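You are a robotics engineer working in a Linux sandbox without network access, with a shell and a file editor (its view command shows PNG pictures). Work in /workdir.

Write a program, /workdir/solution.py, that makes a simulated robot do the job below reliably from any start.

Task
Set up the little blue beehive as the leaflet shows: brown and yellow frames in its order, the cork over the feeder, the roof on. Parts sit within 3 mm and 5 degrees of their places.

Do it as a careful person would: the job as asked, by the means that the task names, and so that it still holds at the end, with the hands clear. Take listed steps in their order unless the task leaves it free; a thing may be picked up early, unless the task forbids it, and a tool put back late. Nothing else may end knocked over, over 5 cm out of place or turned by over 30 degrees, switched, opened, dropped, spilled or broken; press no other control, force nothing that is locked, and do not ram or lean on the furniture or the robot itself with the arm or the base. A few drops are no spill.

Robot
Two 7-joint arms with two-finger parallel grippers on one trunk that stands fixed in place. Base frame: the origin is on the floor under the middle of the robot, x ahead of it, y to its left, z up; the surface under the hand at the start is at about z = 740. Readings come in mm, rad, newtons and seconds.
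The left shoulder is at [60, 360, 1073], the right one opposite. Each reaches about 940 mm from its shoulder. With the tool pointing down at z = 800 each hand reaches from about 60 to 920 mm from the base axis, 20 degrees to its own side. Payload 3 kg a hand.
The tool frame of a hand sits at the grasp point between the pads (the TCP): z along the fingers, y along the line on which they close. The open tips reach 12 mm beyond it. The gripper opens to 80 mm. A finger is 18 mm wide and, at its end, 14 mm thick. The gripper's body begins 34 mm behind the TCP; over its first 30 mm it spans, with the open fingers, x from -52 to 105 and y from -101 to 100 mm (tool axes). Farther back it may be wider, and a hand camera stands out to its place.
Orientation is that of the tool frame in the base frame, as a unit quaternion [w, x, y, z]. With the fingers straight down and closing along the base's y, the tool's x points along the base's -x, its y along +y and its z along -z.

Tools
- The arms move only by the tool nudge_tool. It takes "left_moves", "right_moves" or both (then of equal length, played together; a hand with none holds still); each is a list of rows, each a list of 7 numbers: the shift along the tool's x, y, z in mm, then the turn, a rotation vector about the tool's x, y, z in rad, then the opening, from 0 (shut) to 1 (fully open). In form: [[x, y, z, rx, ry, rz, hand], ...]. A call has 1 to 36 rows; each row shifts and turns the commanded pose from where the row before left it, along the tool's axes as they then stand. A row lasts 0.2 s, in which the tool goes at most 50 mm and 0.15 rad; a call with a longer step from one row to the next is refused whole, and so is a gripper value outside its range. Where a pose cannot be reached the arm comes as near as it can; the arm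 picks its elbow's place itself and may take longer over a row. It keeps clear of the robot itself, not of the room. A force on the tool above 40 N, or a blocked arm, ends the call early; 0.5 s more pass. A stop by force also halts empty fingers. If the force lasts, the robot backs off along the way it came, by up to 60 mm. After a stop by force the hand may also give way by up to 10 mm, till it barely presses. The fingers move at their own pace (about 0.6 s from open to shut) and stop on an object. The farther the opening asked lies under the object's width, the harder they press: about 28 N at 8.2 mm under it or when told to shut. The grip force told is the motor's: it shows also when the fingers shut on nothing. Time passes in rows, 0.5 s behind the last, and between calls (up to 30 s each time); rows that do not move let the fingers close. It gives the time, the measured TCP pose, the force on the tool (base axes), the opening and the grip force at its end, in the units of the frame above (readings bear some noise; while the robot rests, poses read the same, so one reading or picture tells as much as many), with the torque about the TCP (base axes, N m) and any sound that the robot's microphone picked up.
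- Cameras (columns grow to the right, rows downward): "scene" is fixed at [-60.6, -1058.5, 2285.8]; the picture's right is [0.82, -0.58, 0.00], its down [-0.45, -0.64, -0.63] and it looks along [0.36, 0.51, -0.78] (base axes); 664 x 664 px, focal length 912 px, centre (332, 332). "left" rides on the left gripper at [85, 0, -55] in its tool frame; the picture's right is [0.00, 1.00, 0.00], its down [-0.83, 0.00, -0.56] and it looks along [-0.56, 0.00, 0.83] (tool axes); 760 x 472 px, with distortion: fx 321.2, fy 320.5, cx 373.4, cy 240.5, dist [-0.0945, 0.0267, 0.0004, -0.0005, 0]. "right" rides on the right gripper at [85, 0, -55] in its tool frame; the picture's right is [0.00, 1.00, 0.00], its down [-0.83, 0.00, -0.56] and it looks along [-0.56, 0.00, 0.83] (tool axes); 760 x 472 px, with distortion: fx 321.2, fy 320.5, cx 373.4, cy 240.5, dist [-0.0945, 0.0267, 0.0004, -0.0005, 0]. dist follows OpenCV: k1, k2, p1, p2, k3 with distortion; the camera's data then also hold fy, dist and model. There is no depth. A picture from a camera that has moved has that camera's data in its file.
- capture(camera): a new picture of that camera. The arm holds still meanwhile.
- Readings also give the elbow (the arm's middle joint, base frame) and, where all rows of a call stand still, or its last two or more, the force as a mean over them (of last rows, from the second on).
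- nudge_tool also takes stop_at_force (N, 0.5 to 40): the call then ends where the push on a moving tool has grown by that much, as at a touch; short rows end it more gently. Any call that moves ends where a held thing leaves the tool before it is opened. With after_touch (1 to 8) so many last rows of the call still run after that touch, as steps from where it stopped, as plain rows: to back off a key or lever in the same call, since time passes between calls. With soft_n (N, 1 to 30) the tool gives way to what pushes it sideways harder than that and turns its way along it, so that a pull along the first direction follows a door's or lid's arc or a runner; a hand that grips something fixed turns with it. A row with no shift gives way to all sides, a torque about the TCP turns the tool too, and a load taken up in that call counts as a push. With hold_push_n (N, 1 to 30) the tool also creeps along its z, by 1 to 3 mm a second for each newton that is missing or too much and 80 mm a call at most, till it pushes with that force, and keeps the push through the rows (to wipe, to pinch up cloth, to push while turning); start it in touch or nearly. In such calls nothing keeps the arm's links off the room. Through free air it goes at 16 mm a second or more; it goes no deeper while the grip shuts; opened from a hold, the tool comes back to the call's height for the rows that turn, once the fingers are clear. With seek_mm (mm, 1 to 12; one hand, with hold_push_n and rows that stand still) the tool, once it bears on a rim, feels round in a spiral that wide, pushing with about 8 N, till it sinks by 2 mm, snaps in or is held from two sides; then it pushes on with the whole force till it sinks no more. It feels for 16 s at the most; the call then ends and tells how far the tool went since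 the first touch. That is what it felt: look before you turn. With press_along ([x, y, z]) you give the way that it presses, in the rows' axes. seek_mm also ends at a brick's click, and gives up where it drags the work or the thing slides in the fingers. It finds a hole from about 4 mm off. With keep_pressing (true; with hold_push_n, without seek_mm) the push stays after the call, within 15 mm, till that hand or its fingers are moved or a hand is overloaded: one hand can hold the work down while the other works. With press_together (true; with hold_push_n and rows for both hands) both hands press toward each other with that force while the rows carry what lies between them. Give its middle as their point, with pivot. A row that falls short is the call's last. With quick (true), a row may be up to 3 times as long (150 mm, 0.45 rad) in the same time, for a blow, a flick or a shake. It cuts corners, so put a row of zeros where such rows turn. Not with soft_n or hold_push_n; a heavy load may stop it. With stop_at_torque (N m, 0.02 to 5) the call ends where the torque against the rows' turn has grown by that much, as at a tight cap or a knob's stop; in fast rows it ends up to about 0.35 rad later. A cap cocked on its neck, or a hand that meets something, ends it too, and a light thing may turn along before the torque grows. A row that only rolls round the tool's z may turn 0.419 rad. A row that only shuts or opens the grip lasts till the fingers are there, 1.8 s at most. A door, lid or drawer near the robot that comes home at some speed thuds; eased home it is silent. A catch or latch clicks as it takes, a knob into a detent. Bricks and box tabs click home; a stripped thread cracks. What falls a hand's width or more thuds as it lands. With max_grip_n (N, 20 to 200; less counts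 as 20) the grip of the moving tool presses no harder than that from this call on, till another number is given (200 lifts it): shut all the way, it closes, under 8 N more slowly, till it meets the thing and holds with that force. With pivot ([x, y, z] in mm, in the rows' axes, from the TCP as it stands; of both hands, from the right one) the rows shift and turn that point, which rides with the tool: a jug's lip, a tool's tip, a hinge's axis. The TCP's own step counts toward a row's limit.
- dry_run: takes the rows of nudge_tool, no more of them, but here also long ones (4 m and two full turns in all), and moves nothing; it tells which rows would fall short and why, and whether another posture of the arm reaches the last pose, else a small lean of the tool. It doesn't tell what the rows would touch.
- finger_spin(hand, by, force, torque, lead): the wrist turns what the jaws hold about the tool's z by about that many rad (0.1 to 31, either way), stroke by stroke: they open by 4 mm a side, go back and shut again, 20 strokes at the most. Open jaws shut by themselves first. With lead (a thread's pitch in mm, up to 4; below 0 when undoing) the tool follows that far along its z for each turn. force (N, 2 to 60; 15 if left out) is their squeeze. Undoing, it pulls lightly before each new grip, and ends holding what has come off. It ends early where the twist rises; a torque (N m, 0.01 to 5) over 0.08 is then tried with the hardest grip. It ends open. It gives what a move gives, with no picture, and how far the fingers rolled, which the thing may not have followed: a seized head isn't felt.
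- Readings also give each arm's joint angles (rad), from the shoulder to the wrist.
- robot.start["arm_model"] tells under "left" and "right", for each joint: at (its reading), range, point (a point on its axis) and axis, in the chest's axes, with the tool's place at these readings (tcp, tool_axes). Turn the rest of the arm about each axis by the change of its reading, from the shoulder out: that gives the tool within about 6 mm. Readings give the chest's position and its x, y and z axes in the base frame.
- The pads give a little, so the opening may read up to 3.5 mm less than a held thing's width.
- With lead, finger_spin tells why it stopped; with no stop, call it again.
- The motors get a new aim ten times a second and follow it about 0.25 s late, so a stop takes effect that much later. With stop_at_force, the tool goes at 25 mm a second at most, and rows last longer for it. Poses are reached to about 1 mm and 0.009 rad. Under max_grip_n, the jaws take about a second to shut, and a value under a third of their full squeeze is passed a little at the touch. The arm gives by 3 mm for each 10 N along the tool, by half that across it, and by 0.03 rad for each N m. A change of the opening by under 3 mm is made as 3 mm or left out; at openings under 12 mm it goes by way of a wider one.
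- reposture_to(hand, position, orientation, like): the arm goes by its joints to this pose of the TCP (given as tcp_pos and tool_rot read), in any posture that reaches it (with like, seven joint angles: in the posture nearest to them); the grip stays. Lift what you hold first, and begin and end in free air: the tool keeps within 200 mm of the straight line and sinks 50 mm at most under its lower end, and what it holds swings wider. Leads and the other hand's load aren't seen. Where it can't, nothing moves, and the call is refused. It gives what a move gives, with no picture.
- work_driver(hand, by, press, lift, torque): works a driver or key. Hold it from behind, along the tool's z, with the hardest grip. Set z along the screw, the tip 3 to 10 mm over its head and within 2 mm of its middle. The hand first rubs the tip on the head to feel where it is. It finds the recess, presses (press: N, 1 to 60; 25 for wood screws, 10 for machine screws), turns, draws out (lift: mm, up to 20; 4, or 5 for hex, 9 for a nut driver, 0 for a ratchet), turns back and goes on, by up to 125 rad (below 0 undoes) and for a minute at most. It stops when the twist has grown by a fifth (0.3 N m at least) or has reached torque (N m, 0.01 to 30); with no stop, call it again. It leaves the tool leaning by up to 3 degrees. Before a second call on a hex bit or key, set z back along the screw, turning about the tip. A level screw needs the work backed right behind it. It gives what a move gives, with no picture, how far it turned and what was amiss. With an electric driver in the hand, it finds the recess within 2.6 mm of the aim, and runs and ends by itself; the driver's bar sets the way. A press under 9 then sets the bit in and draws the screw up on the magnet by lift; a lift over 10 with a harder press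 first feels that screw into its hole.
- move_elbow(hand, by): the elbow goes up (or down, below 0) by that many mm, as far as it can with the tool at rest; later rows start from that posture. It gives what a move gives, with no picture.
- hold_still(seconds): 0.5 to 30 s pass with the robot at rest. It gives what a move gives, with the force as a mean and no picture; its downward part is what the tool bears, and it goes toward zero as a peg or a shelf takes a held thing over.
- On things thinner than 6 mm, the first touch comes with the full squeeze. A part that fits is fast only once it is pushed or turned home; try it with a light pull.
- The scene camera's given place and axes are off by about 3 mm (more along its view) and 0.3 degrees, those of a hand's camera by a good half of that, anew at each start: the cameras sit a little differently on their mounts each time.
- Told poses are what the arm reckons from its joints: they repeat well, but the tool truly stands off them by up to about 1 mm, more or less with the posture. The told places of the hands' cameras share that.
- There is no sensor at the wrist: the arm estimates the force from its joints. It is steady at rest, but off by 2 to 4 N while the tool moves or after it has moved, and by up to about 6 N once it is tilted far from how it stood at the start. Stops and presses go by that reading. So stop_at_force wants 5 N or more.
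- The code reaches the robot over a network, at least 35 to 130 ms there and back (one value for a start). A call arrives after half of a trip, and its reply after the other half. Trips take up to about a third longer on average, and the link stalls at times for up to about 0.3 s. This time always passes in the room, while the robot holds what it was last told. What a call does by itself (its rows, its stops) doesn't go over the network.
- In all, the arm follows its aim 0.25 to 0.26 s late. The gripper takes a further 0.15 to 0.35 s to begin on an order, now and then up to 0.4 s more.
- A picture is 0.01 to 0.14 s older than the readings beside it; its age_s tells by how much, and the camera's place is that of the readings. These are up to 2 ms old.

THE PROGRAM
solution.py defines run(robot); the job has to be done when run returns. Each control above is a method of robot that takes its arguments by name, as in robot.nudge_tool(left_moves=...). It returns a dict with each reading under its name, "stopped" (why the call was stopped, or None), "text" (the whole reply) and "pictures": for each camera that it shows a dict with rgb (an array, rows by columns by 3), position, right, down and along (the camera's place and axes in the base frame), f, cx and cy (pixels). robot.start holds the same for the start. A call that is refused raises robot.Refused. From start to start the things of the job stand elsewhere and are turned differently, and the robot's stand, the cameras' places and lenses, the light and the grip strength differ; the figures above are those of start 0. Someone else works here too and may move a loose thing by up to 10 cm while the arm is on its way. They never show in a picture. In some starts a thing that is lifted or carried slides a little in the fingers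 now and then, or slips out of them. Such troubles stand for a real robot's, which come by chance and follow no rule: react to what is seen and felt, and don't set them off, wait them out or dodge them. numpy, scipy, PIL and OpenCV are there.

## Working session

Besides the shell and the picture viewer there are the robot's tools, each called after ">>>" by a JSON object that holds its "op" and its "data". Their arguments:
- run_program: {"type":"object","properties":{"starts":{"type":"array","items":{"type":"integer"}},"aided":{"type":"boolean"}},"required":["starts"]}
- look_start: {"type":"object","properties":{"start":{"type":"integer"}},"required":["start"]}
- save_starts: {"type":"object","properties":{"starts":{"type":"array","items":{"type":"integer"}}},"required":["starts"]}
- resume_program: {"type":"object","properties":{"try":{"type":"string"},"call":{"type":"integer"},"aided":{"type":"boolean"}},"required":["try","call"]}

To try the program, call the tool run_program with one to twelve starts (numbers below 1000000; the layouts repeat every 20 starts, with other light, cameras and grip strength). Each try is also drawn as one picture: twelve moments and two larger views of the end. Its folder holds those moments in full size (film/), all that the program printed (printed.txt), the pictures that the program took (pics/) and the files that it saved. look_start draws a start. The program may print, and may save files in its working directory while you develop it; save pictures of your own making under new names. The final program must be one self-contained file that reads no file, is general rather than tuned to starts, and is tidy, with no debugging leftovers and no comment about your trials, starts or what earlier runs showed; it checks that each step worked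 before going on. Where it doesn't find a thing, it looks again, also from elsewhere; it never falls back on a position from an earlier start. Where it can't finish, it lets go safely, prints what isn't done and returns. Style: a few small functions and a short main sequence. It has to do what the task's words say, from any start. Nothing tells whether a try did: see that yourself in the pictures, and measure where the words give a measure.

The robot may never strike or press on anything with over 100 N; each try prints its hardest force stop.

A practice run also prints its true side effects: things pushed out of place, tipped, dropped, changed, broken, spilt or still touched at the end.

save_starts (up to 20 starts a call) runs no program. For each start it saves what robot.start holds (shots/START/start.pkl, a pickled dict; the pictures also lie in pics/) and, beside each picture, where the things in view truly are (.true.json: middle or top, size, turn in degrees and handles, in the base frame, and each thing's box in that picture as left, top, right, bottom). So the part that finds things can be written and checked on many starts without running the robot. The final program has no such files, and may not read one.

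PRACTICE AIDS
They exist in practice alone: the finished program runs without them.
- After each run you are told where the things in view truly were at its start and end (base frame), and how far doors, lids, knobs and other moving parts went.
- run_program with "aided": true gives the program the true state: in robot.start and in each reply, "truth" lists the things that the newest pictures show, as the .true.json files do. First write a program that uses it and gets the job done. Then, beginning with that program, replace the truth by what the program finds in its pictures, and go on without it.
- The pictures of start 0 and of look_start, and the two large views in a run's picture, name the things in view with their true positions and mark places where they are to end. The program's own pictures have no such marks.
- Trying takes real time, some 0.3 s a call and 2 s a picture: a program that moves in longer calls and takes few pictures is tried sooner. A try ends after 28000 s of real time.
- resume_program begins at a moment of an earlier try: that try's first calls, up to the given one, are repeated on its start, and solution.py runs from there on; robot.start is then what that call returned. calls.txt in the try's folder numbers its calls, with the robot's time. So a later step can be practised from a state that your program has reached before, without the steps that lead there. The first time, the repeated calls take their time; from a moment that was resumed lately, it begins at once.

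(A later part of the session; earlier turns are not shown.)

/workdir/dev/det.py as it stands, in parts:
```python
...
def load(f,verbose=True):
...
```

```bash
cd /workdir; cat src/e_plan.py src/f_job.py; cat dev/debug.py dev/build.sh
```

```text
# ---------------------------------------------------------------- choosing grips

MEETING = shift(520, 0, 1030)
APPROACH = shift(z=-35)

Hold = namedtuple("Hold", "cost arm grip turned tool rise")
Plan = namedtuple("Plan", "cost pick put relay")


def opening_for(grip, margin):
    return max(grip.width + 2 * margin, 13)


def holds(arms, part, place, skew):
    """The ways to hold a part that is at a place, the easiest first. The tool may be skew degrees off the grip."""
    ways = []
    for arm, grip, turned in product(arms, part.grips, part.turns):
        ideal = place @ turned @ grip.pose
        if angle(ideal[:3, 2], -Z) < 55:
            tool = arm.eased(ideal, ideal[:3, 3])
            if gap(tool, ideal)[1] < skew + 1 and arm.stretch(tool) < REACH:
                ways.append(Hold(grip.cost + arm.strain(tool) + gap(tool, ideal)[1], arm, grip, turned, tool, 0))
    return sorted(ways, key=lambda way: way.cost)


def fit_to_pick(hold, others):
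    """A hold with the cost of a tight spot added; None if the open hand has no room."""
    opening = opening_for(hold.grip, 4.5)
    room = clearance(hand_bodies(hold.tool, opening) + hand_bodies(hold.tool @ APPROACH, opening), others)
    return hold._replace(cost=hold.cost + (8 - room) ** 2 / 6) if room > 1 else None


def fit_to_put(hold, others):
    """A hold with the least rise over the seat at which the fingers can open; None if that is too high."""
    rise = 0
    while rise < 14:
        room = clearance(hand_bodies(shift(z=rise) @ hold.tool, opening_for(hold.grip, 2.5)), others, 4)
        if room > 0.9:
            return hold._replace(cost=hold.cost + (rise / 6) ** 2 + (4 - room) / 4, rise=rise)
        rise += max(1, int(1 - room))
    return None


def direct_plans(picks, puts, others):
    """Plans in which one hand carries the part all the way."""
    pairs = [(a, b) for a, b in product(picks, puts) if a.arm is b.arm and a.grip is b.grip]
    for a, b in sorted(pairs, key=lambda both: both[0].cost + both[1].cost)[:200]:
        if (pick := fit_to_pick(a, others)) and (put := fit_to_put(b, others)):
            yield Plan(pick.cost + put.cost, pick, put, None)


def meeting(giver, first, second):
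    """The part's pose for a handover between two grips on it: the hands meet in a V."""
    up, across = -unit(first[:3, 2] + second[:3, 2]), giver.side * unit(second[:3, 2] - first[:3, 2])
    return MEETING @ inv(pose(np.c_[np.cross(across, up), across, up], (first + second)[:3, 3] / 2))


def relay_plans(part, picks, puts, others):
    """Plans in which the part changes hands; their relay is the taking hand's hold."""
    picks = list(islice(filter(None, (fit_to_pick(hold, others) for hold in picks)), 40))
    puts = list(islice(filter(None, (fit_to_put(hold, others) for hold in puts)), 40))
    plans = []
    for pick, put, turned in product(picks, puts, part.turns[::len(part.turns) // 4 + 1]):
        first, second = pick.grip.pose, turned @ put.grip.pose
        if pick.arm is not put.arm and 65 < angle(first[:3, 2], second[:3, 2]) < 140:
            place = meeting(pick.arm, first, second)
            relay = put._replace(turned=turned, tool=place @ second)
            strain = pick.arm.strain(place @ first) + put.arm.strain(relay.tool)
            plans.append(Plan(pick.cost + put.cost + strain / 3 + 12, pick, put, relay))
    for plan in sorted(plans, key=lambda plan: plan.cost):
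        giving, taking = (hand_bodies(t, opening_for(hold.grip, 4.5))
                          for t, hold in ((giving_pose(plan), plan.pick), (plan.relay.tool, plan.put)))
        if clearance(giving, taking) > 4:
            yield plan


def giving_pose(plan):
    return plan.relay.tool @ inv(plan.relay.turned @ plan.relay.grip.pose) @ plan.pick.grip.pose


def plans(arms, part, others):
    """Ways to bring a part to its seat: the best direct ones, then those with a handover."""
    picks, puts = holds(arms, part, part.place, 14), holds(arms, part, part.base.place @ part.seat, 0)
    for some in (direct_plans(picks, puts, others), relay_plans(part, picks, puts, others)):
        yield from sorted(islice(some, 40), key=lambda plan: plan.cost)


# ---------------------------------------------------------------- the job

FOUND = 0.33
ON_THE_MAT = np.array([3, 3, 0.3, 0.1, 0.1, 1])
IN_THE_FINGERS = np.array([3, 0.4, 3, 0.7, 4, 0.5])
LET_GO = np.array([2, 2, 2, 2, 2, 2])


def seat_error(part):
    """How far a part is from its seat: sideways, upward and in angle."""
    errors = [inv(part.base.place @ part.seat) @ part.place @ turned for turned in part.turns]
    offset = apply(errors[0], part.shape.middle)[0] - part.shape.middle
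    turned = angle(errors[0][:3, 2], Z) if part.round else min(gap(HERE, error)[1] for error in errors)
    return np.hypot(*offset[:2]), offset[2], turned


def seated(part):
    sideways, upward, turned = seat_error(part)
    return sideways < 3 and abs(upward) < 3 and turned < (8 if part.round else 4)


class Job:
    def __init__(self, robot):
        self.arms = Arm(robot, "left"), Arm(robot, "right")
        self.hive, self.board = Thing("hive", HIVE, ANY), Thing("board", BOARD, ANY)
        self.parts = unpack(self.hive)
        self.holding = None

    def others(self, thing):
        return [(t.shape, t.place) for t in (self.hive, self.board, *self.parts) if t is not thing and t.place is not None]

    def use(self, arm):
        """Sends the other arm out of the way."""
        for other in self.arms:
            if other is not arm and other.aim is not other.home:
                other.travel(other.home)
        return arm

    # ------------------------------------------------------------ finding things

    def overview(self, arm, attempt):
        """Two views of an arm's half of the table, from other places at each attempt."""
        views = []
        for y in (400, 130):
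            x, yaw = ((570, 0), (480, 20), (650, -20))[attempt % 3]
            self.use(arm).travel(shift(x, y * arm.side, 1090) @ turn(Z, yaw) @ turn(Y, 14) @ DOWN)
            views.append(arm.look())
        return views

    def look_around(self, arm, target, height, yaws):
        views = []
        for yaw in yaws:
            self.use(arm).travel(arm.vantage(target, height, yaw))
            views.append(arm.look())
        return views

    def find_hive(self, views):
        guesses = scatter(self.hive, HERE, views, [], (450, -300, MAT), (950, 300, MAT))
        self.hive.place = recognise(self.hive, guesses, views, [], 2 * ON_THE_MAT).place

    def survey(self):
        """Finds everything, and learns on the hive how each camera sits on its mount."""
        for attempt in range(3):
            sides = {arm: self.overview(arm, attempt) for arm in self.arms}
            self.find_hive([views[1] for views in sides.values()])
            if all(self.calibrate(arm, sides[arm]) for arm in reversed(self.arms)):
                break
        else:
            raise Trouble("the hive was not found")
        near_rack, start = sides[self.arms[1]], self.hive.place @ shift(40)
        self.board.place = recognise(self.board, jitter(start, 12 * ON_THE_MAT), near_rack, self.others(None), ON_THE_MAT).place
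        frames = [part for part in self.parts if part.shape is FRAME]
        for slot in self.board.place @ RACK_SLOTS:
            free = [frame for frame in frames if frame.place is None]
            max(free, key=lambda frame: support(frame, slot, near_rack, self.others(None))[0]).place = slot
        for part in sorted(self.parts, key=lambda part: -part.shape.radius):
            if part.place is None:
                self.find(part, sides.get)

    def calibrate(self, arm, earlier):
        views = self.look_around(arm, self.hive.middle, 1010, np.array([50, -20, -90]) * arm.side)
        arm.mount, self.hive.place = calibrate(self.hive.place, views)
        for view in earlier:
            view.camera = view.told @ arm.mount
        borne, shown = support(self.hive, self.hive.place, views, [])
        return borne > FOUND * shown

    def find(self, part, views_of):
        """Searches the table for a part, the big ones' or the small ones' half first."""
        matches = []
        for arm in self.arms[::1 if part.shape.radius > 100 else -1]:
            ends = sorted((-100 * arm.side, 700 * arm.side))
            matches.append(search(part, views_of(arm), self.others(part), (330, ends[0], TABLE), (950, ends[1], MAT + 2)))
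            if matches[-1].quality > FOUND:
                break
        part.place = max(matches, key=lambda match: match.evidence).place

    def follow(self, thing, views, spread, frame=None):
        """Measures a thing near where it was; what is fitted to the hive goes with it. Tells whether it is there."""
        others, before = self.others(thing), thing.place
        place = fit(thing.shape, before, views, others, spread, before if frame is None else frame)
        borne, shown = support(thing, place, views, others)
        if borne < 0.45 * shown:
            match = recognise(thing, jitter(before, 3 * spread, frame), views, others, spread, frame)
            if match.evidence > 1.1 * max(0, borne - 0.25 * shown) + 5:
                place, (borne, shown) = match.place, support(thing, match.place, views, others)
        if borne < 0.25 * shown:
            return False
        thing.place = place
        for part in self.parts:
            if thing is self.hive and part.fitted:
                part.place = place @ inv(before) @ part.place
        return True

    def follow_base(self, part, views):
        if not self.follow(self.hive, views, ON_THE_MAT):
            raise Trouble("the hive is not where it was")
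        if part.base is not self.hive and part.base.fitted:
            self.follow(part.base, views, ON_THE_MAT / 2)

    def locate(self, part):
        """Measures a part from two sides. If it is gone, the table is searched for it."""
        for attempt in range(4):
            arm = min(self.arms, key=lambda a: np.linalg.norm(a.shoulder - part.middle) + 100 * (a.aim is a.home))
            top = apply(part.place, part.shape.corners)[:, 2].max()
            views, others = self.look_around(arm, part.middle, max(950, top + 100), (-45, 45)), self.others(part)
            if np.linalg.norm(part.middle - self.hive.middle) < 150:
                self.follow_base(part, views)
            _, quality, part.place = best = recognise(part, jitter(part.place, part.play), views, others, part.play, resting=True)
            if part.base.place is None or quality < FOUND or not seated(part):
                corners = np.r_[part.middle[:2] - 25, TABLE], np.r_[part.middle[:2] + 25, MAT + 2]
                _, quality, part.place = max(best, search(part, views, others, *corners), key=lambda match: match.evidence)
            if quality > FOUND:
                return
            self.find(part, lambda looker: self.overview(looker, attempt))
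        raise Trouble(f"the {part.name} was not found")

    # ------------------------------------------------------------ moving things

    def plan(self, part):
        for plan in islice(plans(self.arms, part, self.others(part)), 60):
            poses = [(plan.pick.arm, plan.pick.tool), (plan.put.arm, plan.put.tool)]
            if plan.relay:
                poses += [(plan.pick.arm, giving_pose(plan)), (plan.put.arm, plan.relay.tool)]
            if all(self.use(arm).reaches(tool) for arm, tool in poses):
                return plan
        raise Trouble(f"no hand can get at the {part.name}")

    def seize(self, part, hold, tool):
        """Takes a last look from close by, and shuts the fingers on a part."""
        arm, before = hold.arm, part.place
        arm.opening = opening_for(hold.grip, 4.5)
        arm.travel(tool @ APPROACH)
        if not self.follow(part, [arm.look()], part.play / 4) or gap(before, part.place)[0] > 6:
            raise Trouble(f"the {part.name} is not where it was")
        tool = shift(*(part.place - before)[:3] @ np.r_[inv(before)[:3] @ tool[:, 3], 1]) @ tool
        if not arm.move(tool @ APPROACH, tool, touch=12):
            raise Trouble(f"the fingers met something beside the {part.name}")
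        arm.grip(0)
        if not -5 < arm.width - hold.grip.width < 4:
            raise Trouble(f"the fingers missed the {part.name}")
        askew = untwist(inv(arm.tool) @ part.place @ hold.turned @ hold.grip.pose)
        return twist(askew * (IN_THE_FINGERS > 1)) @ inv(hold.grip.pose)

    def release(self, arm):
        arm.grip(max(arm.width + 6, 13))
        arm.move(arm.aim @ APPROACH)

    def hand_over(self, part, plan, held):
        giver = plan.pick.arm
        giver.travel(giving_pose(plan))
        part.place = giver.tool @ held
        if not self.follow(part, [giver.look()], IN_THE_FINGERS, giver.tool):
            raise Trouble(f"the {part.name} has left the fingers")
        held = self.seize(part, plan.relay, part.place @ plan.relay.turned @ plan.relay.grip.pose)
        self.release(giver)
        giver.move(giver.aim @ shift(z=-60))
        self.holding = plan.put.arm
        self.use(plan.put.arm)
        return held

    def sight(self, part, arm, held):
        """Measures the part in the fingers, and its base, in one picture."""
        views, part.place = [arm.look()], arm.tool @ held
        if not self.follow(part, views, IN_THE_FINGERS, arm.tool):
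            raise Trouble(f"the {part.name} has left the fingers")
        self.follow_base(part, views)
        return inv(arm.tool) @ part.place

    def put(self, part, hold, held):
        """Lowers a part into its seat, aiming anew at each stop, and lets go once it is seen to be there."""
        def tool_at(stop):
            return part.base.place @ stop @ part.seat @ hold.turned @ inv(held)

        arm, stops = hold.arm, [*part.stops, shift(z=hold.rise or -1)]
        arm.travel(tool_at(stops[0]))
        held = self.sight(part, arm, held)
        for above, below in [*zip(stops, stops[1:]), *[stops[-2:]] * 3]:
            arm.move(tool_at(above))
            arm.move(tool_at(below), touch=8)
            held = self.sight(part, arm, held)
            sideways, upward, turned = seat_error(part)
            if below is stops[-1] and sideways < 2.5 and upward < hold.rise + 2.5 and turned < 4:
                return self.release(arm)
        raise Trouble(f"the {part.name} does not go in")

    def carry(self, part):
        plan = self.plan(part)
        arm = self.use(plan.pick.arm)
        held = self.seize(part, plan.pick, plan.pick.tool)
        self.holding, self.source = arm, arm.aim
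        arm.move(raised(arm.aim), pace=25)
        if plan.relay:
            held = self.hand_over(part, plan, held)
        self.put(part, plan.put, held)
        self.holding, part.place = None, part.base.place @ part.seat @ plan.put.turned

    def let_go(self):
        """Sets down what a hand still holds, where it was taken from, and frees both hands."""
        arm, self.holding = self.holding, None
        if arm and arm.width > 1:
            arm.travel(self.source @ shift(z=-80))
            arm.move(self.source, touch=8)
        for arm in self.arms:
            if arm.opening == 0:
                self.release(arm)

    def install(self, part):
        """Brings a part to its seat and sees that it sits there."""
        for attempts_left in range(5, -1, -1):
            try:
                self.locate(part)
                part.fitted = seated(part)
                if part.fitted:
                    return
                if attempts_left:
                    self.carry(part)
            except Trouble as trouble:
                print(f"Trying again: {trouble}.")
                self.let_go()
        raise Trouble(f"the {part.name} could not be seated")


def run(robot):
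    job = Job(robot)
    try:
        job.survey()
        for part in job.parts:
            job.install(part)
    except Trouble as trouble:
        print(f"Stopped: {trouble}. Not done: {', '.join(part.name for part in job.parts if not part.fitted)}.")
    job.use(None)


# ---- development logging
import pickle, time, traceback
np.set_printoptions(suppress=True, precision=1, linewidth=200)
_LOG = open('log.txt', 'w'); _IMS = []; _TRUTH = []; _T0 = time.time(); _N = [0]; _STATE = {}
_NAME = {'feeder': 'hive feeder', 'cork': 'cork bung', 'roof': 'hive roof', 'hive': 'hive body', 'brown frame': 'brown comb frame', 'yellow frame': 'yellow foundation frame', 'board': 'hive parts board'}
def _log(*a): print(f'{time.time()-_T0:4.0f}s #{_N[0]}', *a, file=_LOG, flush=True)
def _err(t):
    c = [t.middle - x['centre'] for x in _TRUTH if x['name'] == _NAME.get(t.name, t.name) and 'centre' in x]
    return min(c, key=np.linalg.norm).round(1) if c else ''
def _shot(view, items, label):
    px = [view.project(apply(p, view.edges_of(t.shape, p, _STATE['job'].others(t))[0])) for t, p in items]
    im = np.ascontiguousarray((255 * (np.clip(view.rgb, 0, 255) / 255) ** .8).astype(np.uint8)[:, :, ::-1])
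    for q, col in zip(px, ((255, 0, 255), (0, 255, 0), (255, 255, 0))):
        for a in q: cv2.circle(im, tuple(np.int32(a * 16)), 12, col, -1, cv2.LINE_AA, 4)
    cv2.putText(im, f'{view.n} {label}', (5, 22), 0, .7, (0, 255, 255), 2)
    cv2.imwrite(f'v{view.n:03d}.jpg', im)
class _Robot:
    def __init__(s, r): s.r = r; s.start = r.start; s.Refused = r.Refused; s.pics = 0
    def __getattr__(s, k):
        def f(**kw):
            out = getattr(s.r, k)(**kw); _N[0] += 1
            if k == 'capture': _TRUTH[:] = out.get('truth', []); s.pics += 1; _STATE['pic'] = out['pictures'][kw['camera']]
            if k == 'nudge_tool' and out['stopped']: _log('   STOP', out['stopped'])
            if k == 'dry_run' and 'short' in out['text']: _log('   dry', out['text'][:150])
            return out
        return f
def _wrap(cls, name, after=None, before=None):
    f = getattr(cls, name)
    def g(s, *a, **k):
        if before: before(s, *a, **k)
        try: r = f(s, *a, **k)
        except Trouble as e:
            if not hasattr(e, 'told'): _log('TROUBLE in', name, e); e.told = 1
            raise
        if after: after(s, r, *a, **k)
        return r
    setattr(cls, name, g)
def _look(s, v):
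    v.n = s.robot.pics; _STATE['views'] = (_STATE.get('views', []) + [v])[-2:]
    job = _STATE['job']
    pickle.dump(dict(pic=dict(_STATE['pic']), mount=s.mount, tool=s.tool, width=s.width, call=_N[0], truth=list(_TRUTH), places=[t.place for t in (job.hive, job.board, *job.parts)]), open(f'v{v.n:03d}.pkl', 'wb'))
_wrap(Arm, 'look', _look)
def _q(s, t, views): b, n = support(t, t.place, views, s.others(t)); return f'q{b/(n+1e-9):.2f}/{n:.0f}'
def _pre(s, t, *a, **k): _STATE['before'] = t.middle
def _follow(s, r, t, views, *a):
    if t.name != 'hive' or not r or np.linalg.norm(t.middle - _STATE['before']) > 1: _log(f'   v{views[-1].n} follow', t.name, r, _q(s, t, views), 'moved', t.middle - _STATE['before'], 'err', _err(t))
    if t.name != 'hive' or not r:
        for v in views: _shot(v, [(t, t.place), (s.hive, s.hive.place)], 'follow ' + t.name)
_wrap(Job, 'follow', _follow, _pre)
def _locate(s, r, t):
    vs = _STATE['views']; _log(f'v{vs[-1].n} LOCATE', t.name, _q(s, t, vs), t.middle, 'tilt', round(angle(t.place[:3, 2], Z)), 'err', _err(t), 'seat', np.array(seat_error(t)) if seat_error(t)[0] < 30 else '')
    for v in vs: _shot(v, [(t, t.place), (s.hive, s.hive.place)], 'locate ' + t.name)
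_wrap(Job, 'locate', _locate)
def _survey(s, r):
    _log('SURVEY', s.hive.place[:3, 3], s.board.place[:3, 3], [untwist(a.mount) for a in s.arms])
    pickle.dump([t.place for t in (s.hive, s.board, *s.parts)], open('places.pkl', 'wb'))
_wrap(Job, 'survey', _survey)
_wrap(Job, 'find', lambda s, r, t, v: _log('FIND', t.name, t.middle, round(angle(t.place[:3, 2], Z))) if s.robot_ready else 0); Job.robot_ready = property(lambda s: _N[0] > 45)
def _show(h): return f"{h.arm.name[0]} c{h.cost:.1f} at{(h.grip.pose[:3,3]).round()} tilt{angle(h.tool[:3,2],-Z):.0f} wr{h.arm.wrist(h.tool)[1]:.0f} st{h.arm.stretch(h.tool):.0f} rise{h.rise}"
_wrap(Job, 'plan', lambda s, p, t: _log('  PLAN', _show(p.pick), '>', _show(p.put), 'RELAY' if p.relay else '') if p else _log('  NO PLAN'))
_wrap(Job, 'seize', lambda s, r, t, h, *a: _log('  SEIZED width', h.arm.width))
_wrap(Job, 'sight', lambda s, r, t, a, h: _log('     at', untwist(inv(t.base.place @ t.seat) @ t.place @ min(t.turns, key=lambda k: gap(t.base.place, t.place @ k)[1])), 'F', a.reading[a.name + '_ft_force']))
for _n in ('put', 'carry', 'install', 'let_go'): _wrap(Job, _n)
_init = Job.__init__
def _job(s, r): _init(s, r); _STATE['job'] = s
Job.__init__ = _job
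_run = run
def run(robot):
    try: _run(_Robot(robot))
    except Exception: _log(traceback.format_exc()); raise
    _log('END')
cd /workdir; if [ "$1" = final ]; then cat src/*.py > solution.py; else cat src/*.py dev/debug.py $1 > solution.py; fi; python3 -c "import ast;ast.parse(open('solution.py').read())"; wc -l solution.py
```

```bash
cd /workdir/runs; ls; ls 009_start7 | head -30; cat 009_start7/log.txt | cut -c1-200
```

```text
002_start3
003_start3
004_start7
005_start7
006_start0
006_start14
007_start10
007_start15
007_start16
007_start3
007_start6
007_start9
008_start7
009_start3
009_start7
calls.txt
film
film.png
log.txt
pics
places.pkl
printed.txt
solution.py
v001.pkl
v002.pkl
v003.pkl
v004.pkl
v005.pkl
v006.pkl
v007.pkl
v008.pkl
v009.pkl
v010.pkl
v011.jpg
v011.pkl
v012.jpg
v012.pkl
v013.jpg
v013.pkl
v014.jpg
v014.pkl
v015.jpg
v015.pkl
v016.jpg
v016.pkl
 127s #23 SURVEY [654.8 110.  752. ] [695.3 112.  751.9] [array([ 0.1, -0.2, -0.1, -0.1,  0. , -0. ]), array([ 0.4,  1.8,  2.3,  0.1, -0.1, -0.1])]
 146s #28 v12 LOCATE feeder q0.67/1495 [ 629.3 -115.9  789.1] tilt 1 err [0.3 0.1 0.1] seat 
 151s #30   PLAN r c0.0 at[-30.  20.  74.] tilt1 wr-8 st512 rise0 > r c0.4 at[-30.  20.  74.] tilt0 wr-80 st618 rise0 
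 154s #32    v13 follow feeder True q0.72/427 moved [ 0.3  0.7 -0.2] err [ 0.6  0.8 -0.1]
 155s #34   SEIZED width 2.9
 160s #37    v14 follow feeder True q0.57/383 moved [ 0.3 -0.5  0.7] err [ 0.2 -0.3  0.4]
 161s #37      at [  1.2  -0.4 120.5   0.   -0.3   0.3] F [0.1, 0.4, -1.2]
 164s #40    v15 follow feeder True q0.60/270 moved [ 0.1 -0.6 -0.7] err [ 0.6 -0.4 -0.2]
 164s #40      at [ 0.7  0.4 38.7 -0.3  0.  -0.2] F [-0.3, 1.0, -0.8]
 168s #43    v16 follow feeder False q0.06/15 moved [0. 0. 0.] err [ 0.5 -0.6 -0. ]
 168s #43 TROUBLE in sight the feeder has left the fingers
 173s #45    STOP stopped in row 4 (right hand): the force on the tool changed by as much as was asked; the commanded pose now lies on the row's line, as far along as the tool got
 190s #55 FIND feeder [ 629.4 -115.9  789.5] 0
 199s #59 v22 LOCATE feeder q0.66/1496 [ 629.8 -115.7  789.3] tilt 1 err [0.8 0.3 0.3] seat 
 204s #61   PLAN r c0.0 at[-30.  20.  74.] tilt1 wr-8 st513 rise0 > r c0.4 at[-30.  20.  74.] tilt0 wr-80 st617 rise0 
 205s #63    v23 follow feeder True q0.73/429 moved [ 0.3  0.5 -0.3] err [ 1.1  0.8 -0. ]
 206s #65   SEIZED width 2.9
 210s #68    v24 follow feeder True q0.59/385 moved [ 0.5 -1.2  0.7] err [0.6 0.1 0.1]
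 210s #68      at [  0.6  -0.6 121.2   0.2  -0.2   0.1] F [-0.6, 0.9, -0.9]
 214s #71    v25 follow feeder True q0.60/273 moved [ 0.5  0.5 -0.7] err [ 1.4 -0.6 -0.4]
 214s #71      at [-0.   0.3 39.4  0.1  0.2 -0.2] F [-1.5, 0.8, -2.2]
 217s #74    v26 follow feeder False q0.18/16 moved [0. 0. 0.] err [ 0.5 -0.1  0.3]
 217s #74 TROUBLE in sight the feeder has left the fingers
 241s #86 FIND feeder [ 629.4 -117.   789.4] 1
 249s #90 v32 LOCATE feeder q0.65/1503 [ 629.3 -117.1  789.8] tilt 1 err [ 0.3 -0.1  0.8] seat 
 254s #92   PLAN r c0.0 at[-30.  20.  74.] tilt1 wr-9 st512 rise0 > r c0.4 at[-30.  20.  74.] tilt0 wr-80 st617 rise0 
 255s #94    v33 follow feeder True q0.71/425 moved [ 0.7  0.5 -0.8] err [ 0.9  0.4 -0. ]
 257s #96   SEIZED width 2.9
 261s #99    v34 follow feeder True q0.59/380 moved [ 1.1 -0.5  0.8] err [0.7 0.3 0.3]
 262s #99      at [  1.7  -0.5 121.4   0.3  -0.2   0. ] F [-0.7, 0.6, -0.6]
 265s #102    v35 follow feeder True q0.57/269 moved [ 0.1 -0.1 -0.6] err [ 1.2 -0.4 -0.2]
 265s #102      at [-0.1 -0.4 39.8 -0.1  0.3 -0.5] F [0.8, 1.0, -0.4]
 269s #105    v36 follow feeder False q0.07/11 moved [0. 0. 0.] err [ 1.1 -0.   0.4]
 269s #105 TROUBLE in sight the feeder has left the fingers
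 294s #117 FIND feeder [ 630.  -117.6  789.9] 1
 301s #121 v42 LOCATE feeder q0.66/1503 [ 630.3 -117.6  789.4] tilt 1 err [0.3 0.4 0.4] seat 
 305s #123   PLAN r c0.0 at[-30.  20.  74.] tilt1 wr-9 st513 rise0 > r c0.4 at[-30.  20.  74.] tilt0 wr-80 st617 rise0 
 307s #125    v43 follow feeder True q0.71/431 moved [ 0.5  0.4 -0.4] err [0.9 0.9 0. ]
 309s #127   SEIZED width 2.9
 312s #130    v44 follow feeder True q0.60/381 moved [ 0.4 -0.7  0.9] err [1.1 0.  0.6]
 313s #130      at [  0.1  -0.4 120.7   0.3  -0.1  -0.3] F [-0.6, 0.4, -1.7]
 316s #133    v45 follow feeder True q0.58/270 moved [ 0.  -0.3 -0.5] err [ 0.2 -0.5  0.1]
 316s #133      at [ 0.3 -0.2 39.1  0.2  0.1 -0.3] F [-0.8, 0.6, -0.3]
 320s #136    v46 follow feeder False q0.05/16 moved [0. 0. 0.] err [ 0.6 -0.8  0.4]
 320s #136 TROUBLE in sight the feeder has left the fingers
 341s #148 FIND feeder [ 629.5 -118.3  789.4] 1
 350s #152 v52 LOCATE feeder q0.66/1503 [ 629.8 -118.3  789.6] tilt 1 err [-0.2 -0.3  0.6] seat 
 355s #154   PLAN r c0.0 at[-30.  20.  74.] tilt1 wr-9 st512 rise0 > r c0.4 at[-30.  20.  74.] tilt0 wr-80 st617 rise0 
 357s #156    v53 follow feeder True q0.68/568 moved [ 0.5  0.7 -0.2] err [0.4 0.3 0.4]
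 358s #158   SEIZED width 2.9
 364s #161    v54 follow feeder True q0.59/385 moved [-0.3 -0.6  0.8] err [ 0.1 -0.3  0.9]
 364s #161      at [  0.3  -0.8 121.    0.3  -0.3  -0.8] F [0.5, 0.8, -2.0]
 368s #164    v55 follow feeder True q0.59/279 moved [ 0.1 -0.1 -0.7] err [ 0.1 -0.2  0.2]
 368s #164      at [ 0.9 -0.2 39.9 -0.3  0.4 -0.3] F [-0.4, 0.6, 0.6]
 372s #167    v56 follow feeder False q0.04/18 moved [0. 0. 0.] err [0.3 0.5 0.5]
 372s #167 TROUBLE in sight the feeder has left the fingers
 399s #179 FIND feeder [ 629.1 -119.5  789.7] 1
 407s #183 v62 LOCATE feeder q0.66/1509 [ 629.1 -119.5  789.3] tilt 1 err [ 0.1 -0.5  0.3] seat 
 407s #183 TROUBLE in install the feeder could not be seated
 409s #184 Traceback (most recent call last):
  File "solution.py", line 1050, in run
    try: _run(_Robot(robot))
         ~~~~^^^^^^^^^^^^^^^
  File "solution.py", line 979, in run
    job.use(None)
    ~~~~~~~^^^^^^
  File "solution.py", line 763, in use
    other.travel(other.home)
    ~~~~~~~~~~~~^^^^^^^^^^^^
  File "solution.py", line 630, in travel
    self.move(*self.route(goal))
    ~~~~~~~~~^^^^^^^^^^^^^^^^^^^
  File "solution.py", line 626, in move
    raise Trouble(f"the {self.name} arm stopped short ({self.reading['stopped'] or 'out of reach'})")
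<run_path>.Trouble: the right arm stopped short (out of reach)
```

```bash
cd /workdir/runs; cat 009_start3/log.txt | cut -c1-200
```

```text
 118s #23 SURVEY [655.2   9.7 752. ] [696.2  12.  751.9] [array([ 0.8, -0.8, -1. ,  0. ,  0.2, -0. ]), array([-0.4,  0.2, -3.5, -0.2,  0.1,  0.1])]
 138s #28 v12 LOCATE feeder q0.67/1340 [ 595.8 -189.2  788.3] tilt 0 err [ 0.8  0.8 -0.7] seat 
 143s #30   PLAN r c0.9 at[-30.  20.  74.] tilt7 wr-66 st446 rise0 > r c0.6 at[-30.  20.  74.] tilt7 wr-72 st543 rise0 
 146s #32    v13 follow feeder True q0.67/407 moved [ 0.6 -0.4  0.4] err [ 1.3  0.4 -0.3]
 149s #34   SEIZED width 3.0
 154s #37    v14 follow feeder True q0.56/417 moved [ 0.5 -0.2  0.2] err [ 1.8  0.8 -0.2]
 154s #37    v14 follow hive True q0.66/1889 moved [ 0.4  1.3 -0.1] err [0.6 1.  0.4]
 154s #37      at [  0.   -1.2 119.1   0.    0.2  -0.3] F [0.4, 0.9, -1.1]
 158s #40    v15 follow feeder True q0.60/298 moved [-0.5 -0.  -0.5] err [ 0.9 -0.1 -0.5]
 158s #40      at [-1.1 -0.6 37.7 -0.4  0.3 -0.3] F [0.0, 1.5, -1.5]
 161s #43    v16 follow feeder True q0.00/0 moved [0. 0. 0.] err [ 1.2  0.1 -0.9]
 162s #43    v16 follow hive True q0.48/663 moved [-1.   0.5  0.5] err [-0.2  1.7  1. ]
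 162s #43      at [ 0.8 -0.9 -1.2 -0.3 -0.3 -0.8] F [-0.3, 1.5, 4.2]
 169s #49    v18 follow hive True q0.69/3218 moved [ 0.7 -0.9 -0.5] err [0.5 0.8 0.5]
 170s #49 v18 LOCATE feeder q0.70/855 [655.5 -83.6 804.2] tilt 1 err [ 1.5  0.4 -0.8] seat [ 0.5 -0.3  0.8]
 179s #53 v20 LOCATE feeder lid q0.73/1846 [ 478.6 -164.8  755.9] tilt 11 err [ 0.6  0.2 -0.1] seat 
 184s #56   PLAN l c0.3 at[ 0.  0. 24.] tilt11 wr62 st558 rise0 > l c0.0 at[ 0.  0. 24.] tilt1 wr-9 st668 rise0 
 187s #58    v21 follow feeder lid True q0.67/826 moved [-0.  -0.6  0.4] err [ 0.5 -0.4  0.3]
 189s #60   SEIZED width 11.5
 193s #63    v22 follow feeder lid True q0.48/627 moved [0.5 0.6 0.4] err [ 0.  -0.2  0.6]
 193s #63    v22 follow hive True q0.68/941 moved [-0.4 -1.2  0.2] err [ 0.1 -0.4  0.6]
 194s #63    v22 follow feeder True q0.35/597 moved [-0.6  0.1  0. ] err [ 0.7 -0.6 -0.6]
 194s #63      at [ 1.4  1.1 50.2  0.6  0.1  0.3] F [-1.7, 0.2, -1.9]
 197s #66    v23 follow feeder lid True q0.43/623 moved [0.2 0.1 0.2] err [ 0.3 -0.3  0.9]
 198s #66    v23 follow feeder True q0.36/243 moved [ 0.  -0.2 -0. ] err [ 0.8 -0.8 -0.1]
 198s #66      at [ 0.2 -0.2 10.   0.1  0.  -0.5] F [-2.0, 0.4, 0.1]
 202s #69    v24 follow feeder lid True q0.36/625 moved [-0.2 -0.6 -0.3] err [ 0.5 -0.4  0.3]
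 202s #69    v24 follow feeder True q0.38/135 moved [ 0.7 -1.3  0. ] err [ 1.3 -2.4 -0.5]
 202s #69      at [-0.4  1.2 -0.2  0.2  0.2 -0.1] F [-2.5, -0.5, 1.5]
 209s #75    v26 follow feeder False q0.14/108 moved [0. 0. 0.] err [ 1.6 -2.4 -0.8]
 211s #75 v26 LOCATE feeder lid q0.56/1652 [654.8 -85.7 849.4] tilt 0 err [ 0.8 -0.7  0.4] seat [ 0.9 -0.8  0.5]
 222s #80 v28 LOCATE brown frame q0.53/760 [ 746.  -204.   802.2] tilt 0 err [ 1.   1.  -0.8] seat 
 226s #82   PLAN r c2.8 at[ 0.  0. 96.] tilt0 wr-58 st629 rise0 > r c0.4 at[ 0.  0. 96.] tilt0 wr-81 st666 rise0 
 228s #84    v29 follow brown frame True q0.71/180 moved [0.2 0.2 0.5] err [ 1.2  1.2 -0.3]
 229s #86   SEIZED width 15.5
 233s #89    v30 follow brown frame True q0.59/198 moved [ 0.2 -0.7 -0.3] err [ 1.6  0.3 -1.1]
 233s #89    v30 follow hive True q0.72/2193 moved [0.1 1.2 0.2] err [0.4 0.6 0.5]
 233s #89      at [  1.4  -3.  108.5  -0.7  -0.3  -0. ] F [-0.4, 0.4, 0.0]
 237s #92    v31 follow brown frame True q0.52/156 moved [-0.8 -0.   0.7] err [ 0.  -0.1 -0.5]
 237s #92      at [ 0.4 -0.6 17.9  0.2  0.3 -0.2] F [0.3, 1.9, 1.3]
 239s #94    STOP stopped in row 2 (right hand): the force on the tool changed by as much as was asked; the commanded pose now lies on the row's line, as far along as the tool got
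 239s #95    v32 follow brown frame True q0.63/131 moved [0.3 0.5 0.4] err [ 0.3  0.6 -0.6]
 240s #95      at [ 1.2 -0.2  1.6  0.3 -0.6 -0.1] F [1.0, 2.2, 1.9]
 246s #101 v34 LOCATE brown frame q0.42/733 [656.4  79.3 823.1] tilt 0 err [0.4 0.3 0.1] seat [1.3 1.5 0.5]
 257s #105 v36 LOCATE brown frame q0.52/819 [ 745.7 -244.4  802.9] tilt 0 err [ 0.7  0.6 -0.1] seat 
 260s #107   PLAN r c3.2 at[ 0.  0. 96.] tilt0 wr-54 st623 rise0 > r c0.4 at[ 0.  0. 96.] tilt0 wr-77 st633 rise0 
 262s #109    v37 follow brown frame True q0.69/181 moved [0.1 0.3 0. ] err [ 0.9  0.9 -0.1]
 264s #111   SEIZED width 15.5
 267s #114    v38 follow brown frame True q0.54/203 moved [ 0.2  0.5 -1. ] err [ 1.5  0.9 -1.1]
 268s #114      at [  0.4   1.4 109.5   0.6  -0.3   0. ] F [0.0, 1.0, -0.1]
 272s #117    v39 follow brown frame True q0.53/159 moved [-0.2 -0.1  0.5] err [ 0.6  0.9 -0.7]
 272s #117      at [ 0.1 -0.1 18.6 -0.2  0.1 -0. ] F [0.5, 1.8, -1.6]
 275s #120    v40 follow brown frame True q0.72/130 moved [ 0.2 -0.2  0.6] err [ 0.3  0.6 -0.8]
 275s #120      at [ 1.1  0.   1.6 -0.2 -0.2  0.1] F [-1.2, 0.6, 3.9]
 281s #126 v42 LOCATE brown frame q0.48/841 [655.9  17.9 822.9] tilt 1 err [-0.1  0.9 -0.1] seat [0.6 1.3 0.6]
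 291s #130 v44 LOCATE brown frame q0.54/756 [ 746.  -284.2  802.5] tilt 0 err [ 1.   0.8 -0.5] seat 
 296s #132   PLAN r c3.4 at[ 0.  0. 98.] tilt0 wr-51 st617 rise0 > r c3.2 at[ 0.  0. 98.] tilt0 wr-75 st617 rise8 
 298s #134    v45 follow brown frame True q0.70/181 moved [0.1 0.1 0.4] err [ 1.1  0.9 -0.2]
 300s #136   SEIZED width 15.2
 303s #139    v46 follow brown frame True q0.56/196 moved [ 0.   0.2 -0.2] err [ 0.9  1.1 -1.5]
 303s #139      at [  0.9   1.9 110.    0.6  -0.3  -0. ] F [-0.8, 1.0, 0.6]
 306s #142    v47 follow brown frame True q0.55/158 moved [-0.4  0.1  0.9] err [0.4 1.2 0.1]
 307s #142      at [-0.3  0.7 18.5 -0.   0.4 -0.1] F [0.1, 0.5, -0.1]
 309s #145    v48 follow brown frame True q0.69/130 moved [-0.4  0.1  0. ] err [-0.2  1.5  0.3]
 309s #145      at [ 0.   0.9  7.7  0.1  0.3 -0.1] F [-0.3, 2.1, -0.4]
 316s #151 v50 LOCATE brown frame q0.46/846 [656.4 -12.3 822.9] tilt 1 err [ 0.4  0.7 -0.1] seat [0.8 1.3 0.7]
 325s #155 v52 LOCATE yellow frame q0.43/778 [ 746.6 -324.2  802.4] tilt 1 err [ 1.6  0.8 -0.6] seat 
 330s #157   PLAN r c4.1 at[15.  0. 98.] tilt1 wr-48 st598 rise0 > r c5.4 at[15.  0. 98.] tilt0 wr-84 st674 rise10 
 332s #159    v53 follow yellow frame True q0.61/187 moved [-0.2  0.4  0.2] err [ 1.4  1.2 -0.4]
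 333s #161   SEIZED width 15.2
 338s #164    v54 follow yellow frame True q0.25/202 moved [ 0.1 -0.4  0.4] err [ 1.8  0.1 -0.9]
 338s #164      at [  2.6  -1.  109.6  -0.5  -0.1  -0.3] F [0.4, 1.3, 1.5]
 343s #167    v55 follow yellow frame True q0.38/148 moved [-1.8  0.3  1. ] err [-0.9 -0.1  0.7]
 344s #167      at [-0.4  0.3 18.1  0.1  0.4 -0.3] F [0.8, 1.1, 0.5]
 346s #169    STOP stopped in row 2 (right hand): the force on the tool changed by as much as was asked; the commanded pose now lies on the row's line, as far along as the tool got
 347s #170    v56 follow yellow frame True q0.38/156 moved [0.8 0.1 0.7] err [-1.   0.8  0.6]
 348s #170      at [ 2.7 -0.1 14.9 -0.2 -1.3 -0.4] F [-1.8, 0.8, 0.0]
 352s #173    v57 follow yellow frame True q0.37/152 moved [ 0.9 -0.3  0.3] err [-0.5  0.1  1. ]
 352s #173      at [ 2.   0.6 12.2 -0.  -1.2 -0.1] F [-2.0, 1.3, 4.3]
 362s #180    v59 follow hive True q0.66/2442 moved [ 0.3 -1.4 -0.1] err [ 0.8 -0.8  0.7]
 382s #185 FIND yellow frame [ 746.1 -365.   803.8] 1
 396s #189 v63 LOCATE yellow frame q0.46/408 [ 746.4 -364.3  802.9] tilt 1 err [ 1.4  0.7 -0.1] seat 
 401s #191   PLAN r c6.3 at[15.  0. 98.] tilt1 wr-45 st597 rise0 > r c5.4 at[15.  0. 98.] tilt0 wr-84 st674 rise10 
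 403s #193    v64 follow yellow frame True q0.60/121 moved [0.1 0.3 0. ] err [ 1.5  1.  -0.1]
 405s #195   SEIZED width 14.8
 406s #196    STOP stopped in row 4 (right hand): the held thing left the tool; the commanded pose is now the measured one
 406s #196 TROUBLE in carry the right arm stopped short (stopped in row 4 (right hand): the held thing left the tool; the commanded pose is now the measured one)
 416s #202 v66 LOCATE yellow frame q0.43/423 [ 746.4 -364.6  802.9] tilt 1 err [ 1.4  0.4 -0.1] seat 
 421s #204   PLAN r c6.6 at[15.  0. 98.] tilt1 wr-45 st598 rise0 > r c5.4 at[15.  0. 98.] tilt0 wr-84 st674 rise10 
 423s #206    v67 follow yellow frame True q0.58/122 moved [-0.   0.3  0. ] err [ 1.4  0.7 -0. ]
 424s #208   SEIZED width 14.8
 430s #211    v68 follow yellow frame False q0.20/198 moved [0. 0. 0.] err [ 0.9  1.1 -0.8]
 430s #211 TROUBLE in sight the yellow frame has left the fingers
 462s #225 FIND yellow frame [ 744.5 -363.7  804.8] 1
 474s #229 v74 LOCATE yellow frame q0.42/448 [ 746.3 -364.3  803. ] tilt 1 err [1.3 0.7 0. ] seat 
 480s #231   PLAN r c6.6 at[15.  0. 98.] tilt1 wr-45 st598 rise0 > r c5.4 at[15.  0. 98.] tilt0 wr-84 st674 rise10 
 482s #233    v75 follow yellow frame True q0.58/116 moved [0.2 0.2 0.1] err [1.5 0.8 0.1]
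 483s #235   SEIZED width 14.8
 489s #238    v76 follow yellow frame True q0.27/199 moved [ 0.2  0.8 -0.3] err [ 0.9  2.  -1. ]
 489s #238    v76 follow hive True q0.67/1608 moved [-0.1  1.4  0.1] err [0.7 0.6 0.8]
 489s #238      at [  0.2   0.8 108.3   0.6   0.1   0.1] F [0.8, 0.7, 0.2]
 492s #240    STOP stopped in row 1 (right hand): the force on the tool changed by as much as was asked; the commanded pose now lies on the row's line, as far along as the tool got
 493s #241    v77 follow yellow frame True q0.27/199 moved [-0.1 -0.8  0.2] err [ 1.5  0.5 -1.1]
 493s #241      at [ 0.2 -0.2 92.4 -0.5 -0.3  0.1] F [0.2, 0.8, 1.8]
 495s #242    STOP stopped in row 3 (right hand): the force on the tool passed its limit at 43 N (the readings are from after the stop); the commanded pose is now the measured one
 495s #242 TROUBLE in put the right arm stopped short (stopped in row 3 (right hand): the force on the tool passed its limit at 43 N (the readings are from after the stop); the commanded pose is now t
 498s #243    STOP stopped in row 11 (right hand): the held thing left the tool; the commanded pose is now the measured one
 498s #243 TROUBLE in let_go the right arm stopped short (stopped in row 11 (right hand): the held thing left the tool; the commanded pose is now the measured one)
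 499s #244 END
```

```bash
cd /workdir/runs/009_start3; cat > /workdir/dev/tile.py <<'E'
import sys,cv2,numpy as np
out=sys.argv[1]; cols=int(sys.argv[2]); sc=float(sys.argv[3]); ims=[cv2.resize(cv2.imread(f),None,fx=sc,fy=sc,interpolation=cv2.INTER_AREA) for f in sys.argv[4:]]
h=max(i.shape[0] for i in ims); w=max(i.shape[1] for i in ims)
ims=[np.pad(i,((0,h-i.shape[0]),(0,w-i.shape[1]),(0,0))) for i in ims]
while len(ims)%cols: ims.append(ims[0]*0)
cv2.imwrite(out,np.vstack([np.hstack(ims[i:i+cols]) for i in range(0,len(ims),cols)]))
E
python3 /workdir/dev/tile.py /tmp/t.jpg 2 1 v054.jpg v056.jpg v057.jpg v059.jpg v076.jpg v077.jpg; sed -n 163,182p calls.txt | cut -c1-200
```

```text
163 360.3 s nudge_tool
164 360.3 s capture
165 362.3 s nudge_tool
166 366.7 s nudge_tool
167 366.8 s capture
168 368.9 s nudge_tool
169 370.1 s nudge_tool
170 370.1 s capture
171 372.2 s nudge_tool
172 373.3 s nudge_tool
173 373.3 s capture
174 376.3 s nudge_tool
175 377.2 s nudge_tool
176 382.0 s nudge_tool
177 385.5 s nudge_tool
178 385.5 s capture
179 389.3 s nudge_tool
180 389.4 s capture
181 398.8 s nudge_tool
182 401.0 s nudge_tool[ WARN:0@0.025] global loadsave.cpp:275 findDecoder imread_('v059.jpg'): can't open/read file: check file path/integrity
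Traceback (most recent call last):
  File "/workdir/dev/tile.py", line 2, in <module>
    out=sys.argv[1]; cols=int(sys.argv[2]); sc=float(sys.argv[3]); ims=[cv2.resize(cv2.imread(f),None,fx=sc,fy=sc,interpolation=cv2.INTER_AREA) for f in sys.argv[4:]]
                                                                        ~~~~~~~~~~^^^^^^^^^^^^^^^^^^^^^^^^^^^^^^^^^^^^^^^^^^^^^^^^^^^^^^^^^^^^^
cv2.error: OpenCV(4.12.0) /io/opencv/modules/imgproc/src/resize.cpp:4208: error: (-215:Assertion failed) !ssize.empty() in function 'resize'
```

View /tmp/t.jpg

```text
The path /tmp/t.jpg does not exist. Please provide a valid path.
```

```bash
cd /workdir/runs/009_start3; ls pics | sed -n 55,64p; python3 /workdir/dev/tile.py /tmp/t.jpg 2 1 v054.jpg v056.jpg v057.jpg pics/$(ls pics | grep png | grep -E '^180' | head -1) v076.jpg v077.jpg
```

```text
092_left.json
092_left.png
094_left.json
094_left.png
098_right.json
098_right.png
100_right.json
100_right.png
105_right.json
105_right.png
```

```bash
cd /workdir/runs/009_start3; ls pics | grep png | tr '\n' ' ' | cut -c1-1500; cat > /workdir/dev/vpng.py <<'E'
import sys,pickle,cv2
for n in sys.argv[2:]:
    d=pickle.load(open(f'{sys.argv[1]}/v{int(n):03d}.pkl','rb')); cv2.imwrite(f'/tmp/r{int(n)}.png',d['pic']['rgb'][:,:,::-1])
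E
python3 /workdir/dev/vpng.py . 58 59;  python3 /workdir/dev/tile.py /tmp/t.jpg 2 1 v054.jpg v056.jpg /tmp/r58.png /tmp/r59.png v076.jpg v077.jpg
```

```text
000_left.png 000_right.png 000_scene.png 004_left.png 006_left.png 010_right.png 012_right.png 015_right.png 017_right.png 020_right.png 024_left.png 027_left.png 029_left.png 033_right.png 036_right.png 041_right.png 048_right.png 051_right.png 055_right.png 060_right.png 063_right.png 065_right.png 068_right.png 074_left.png 080_left.png 084_left.png 087_left.png 092_left.png 094_left.png 098_right.png 100_right.png 105_right.png 111_right.png 114_right.png 117_right.png 122_right.png 124_right.png 126_right.png 129_right.png 133_right.png 139_right.png 142_right.png 146_right.png 150_right.png 152_right.png 155_right.png 157_right.png 161_right.png 167_right.png 170_right.png 173_right.png 178_right.png 180_right.png 182_right.png 184_right.png 189_right.png 194_right.png 198_right.png 201_right.png 204_right.png 209_left.png 212_left.png 215_right.png 217_right.png 220_right.png 222_right.png 226_right.png 234_right.png 236_right.png 240_right.png 246_right.png 253_left.png 256_left.png 259_right.png 261_right.png 263_right.png 266_right.png 270_right.png 275_right.png 278_right.png 
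```

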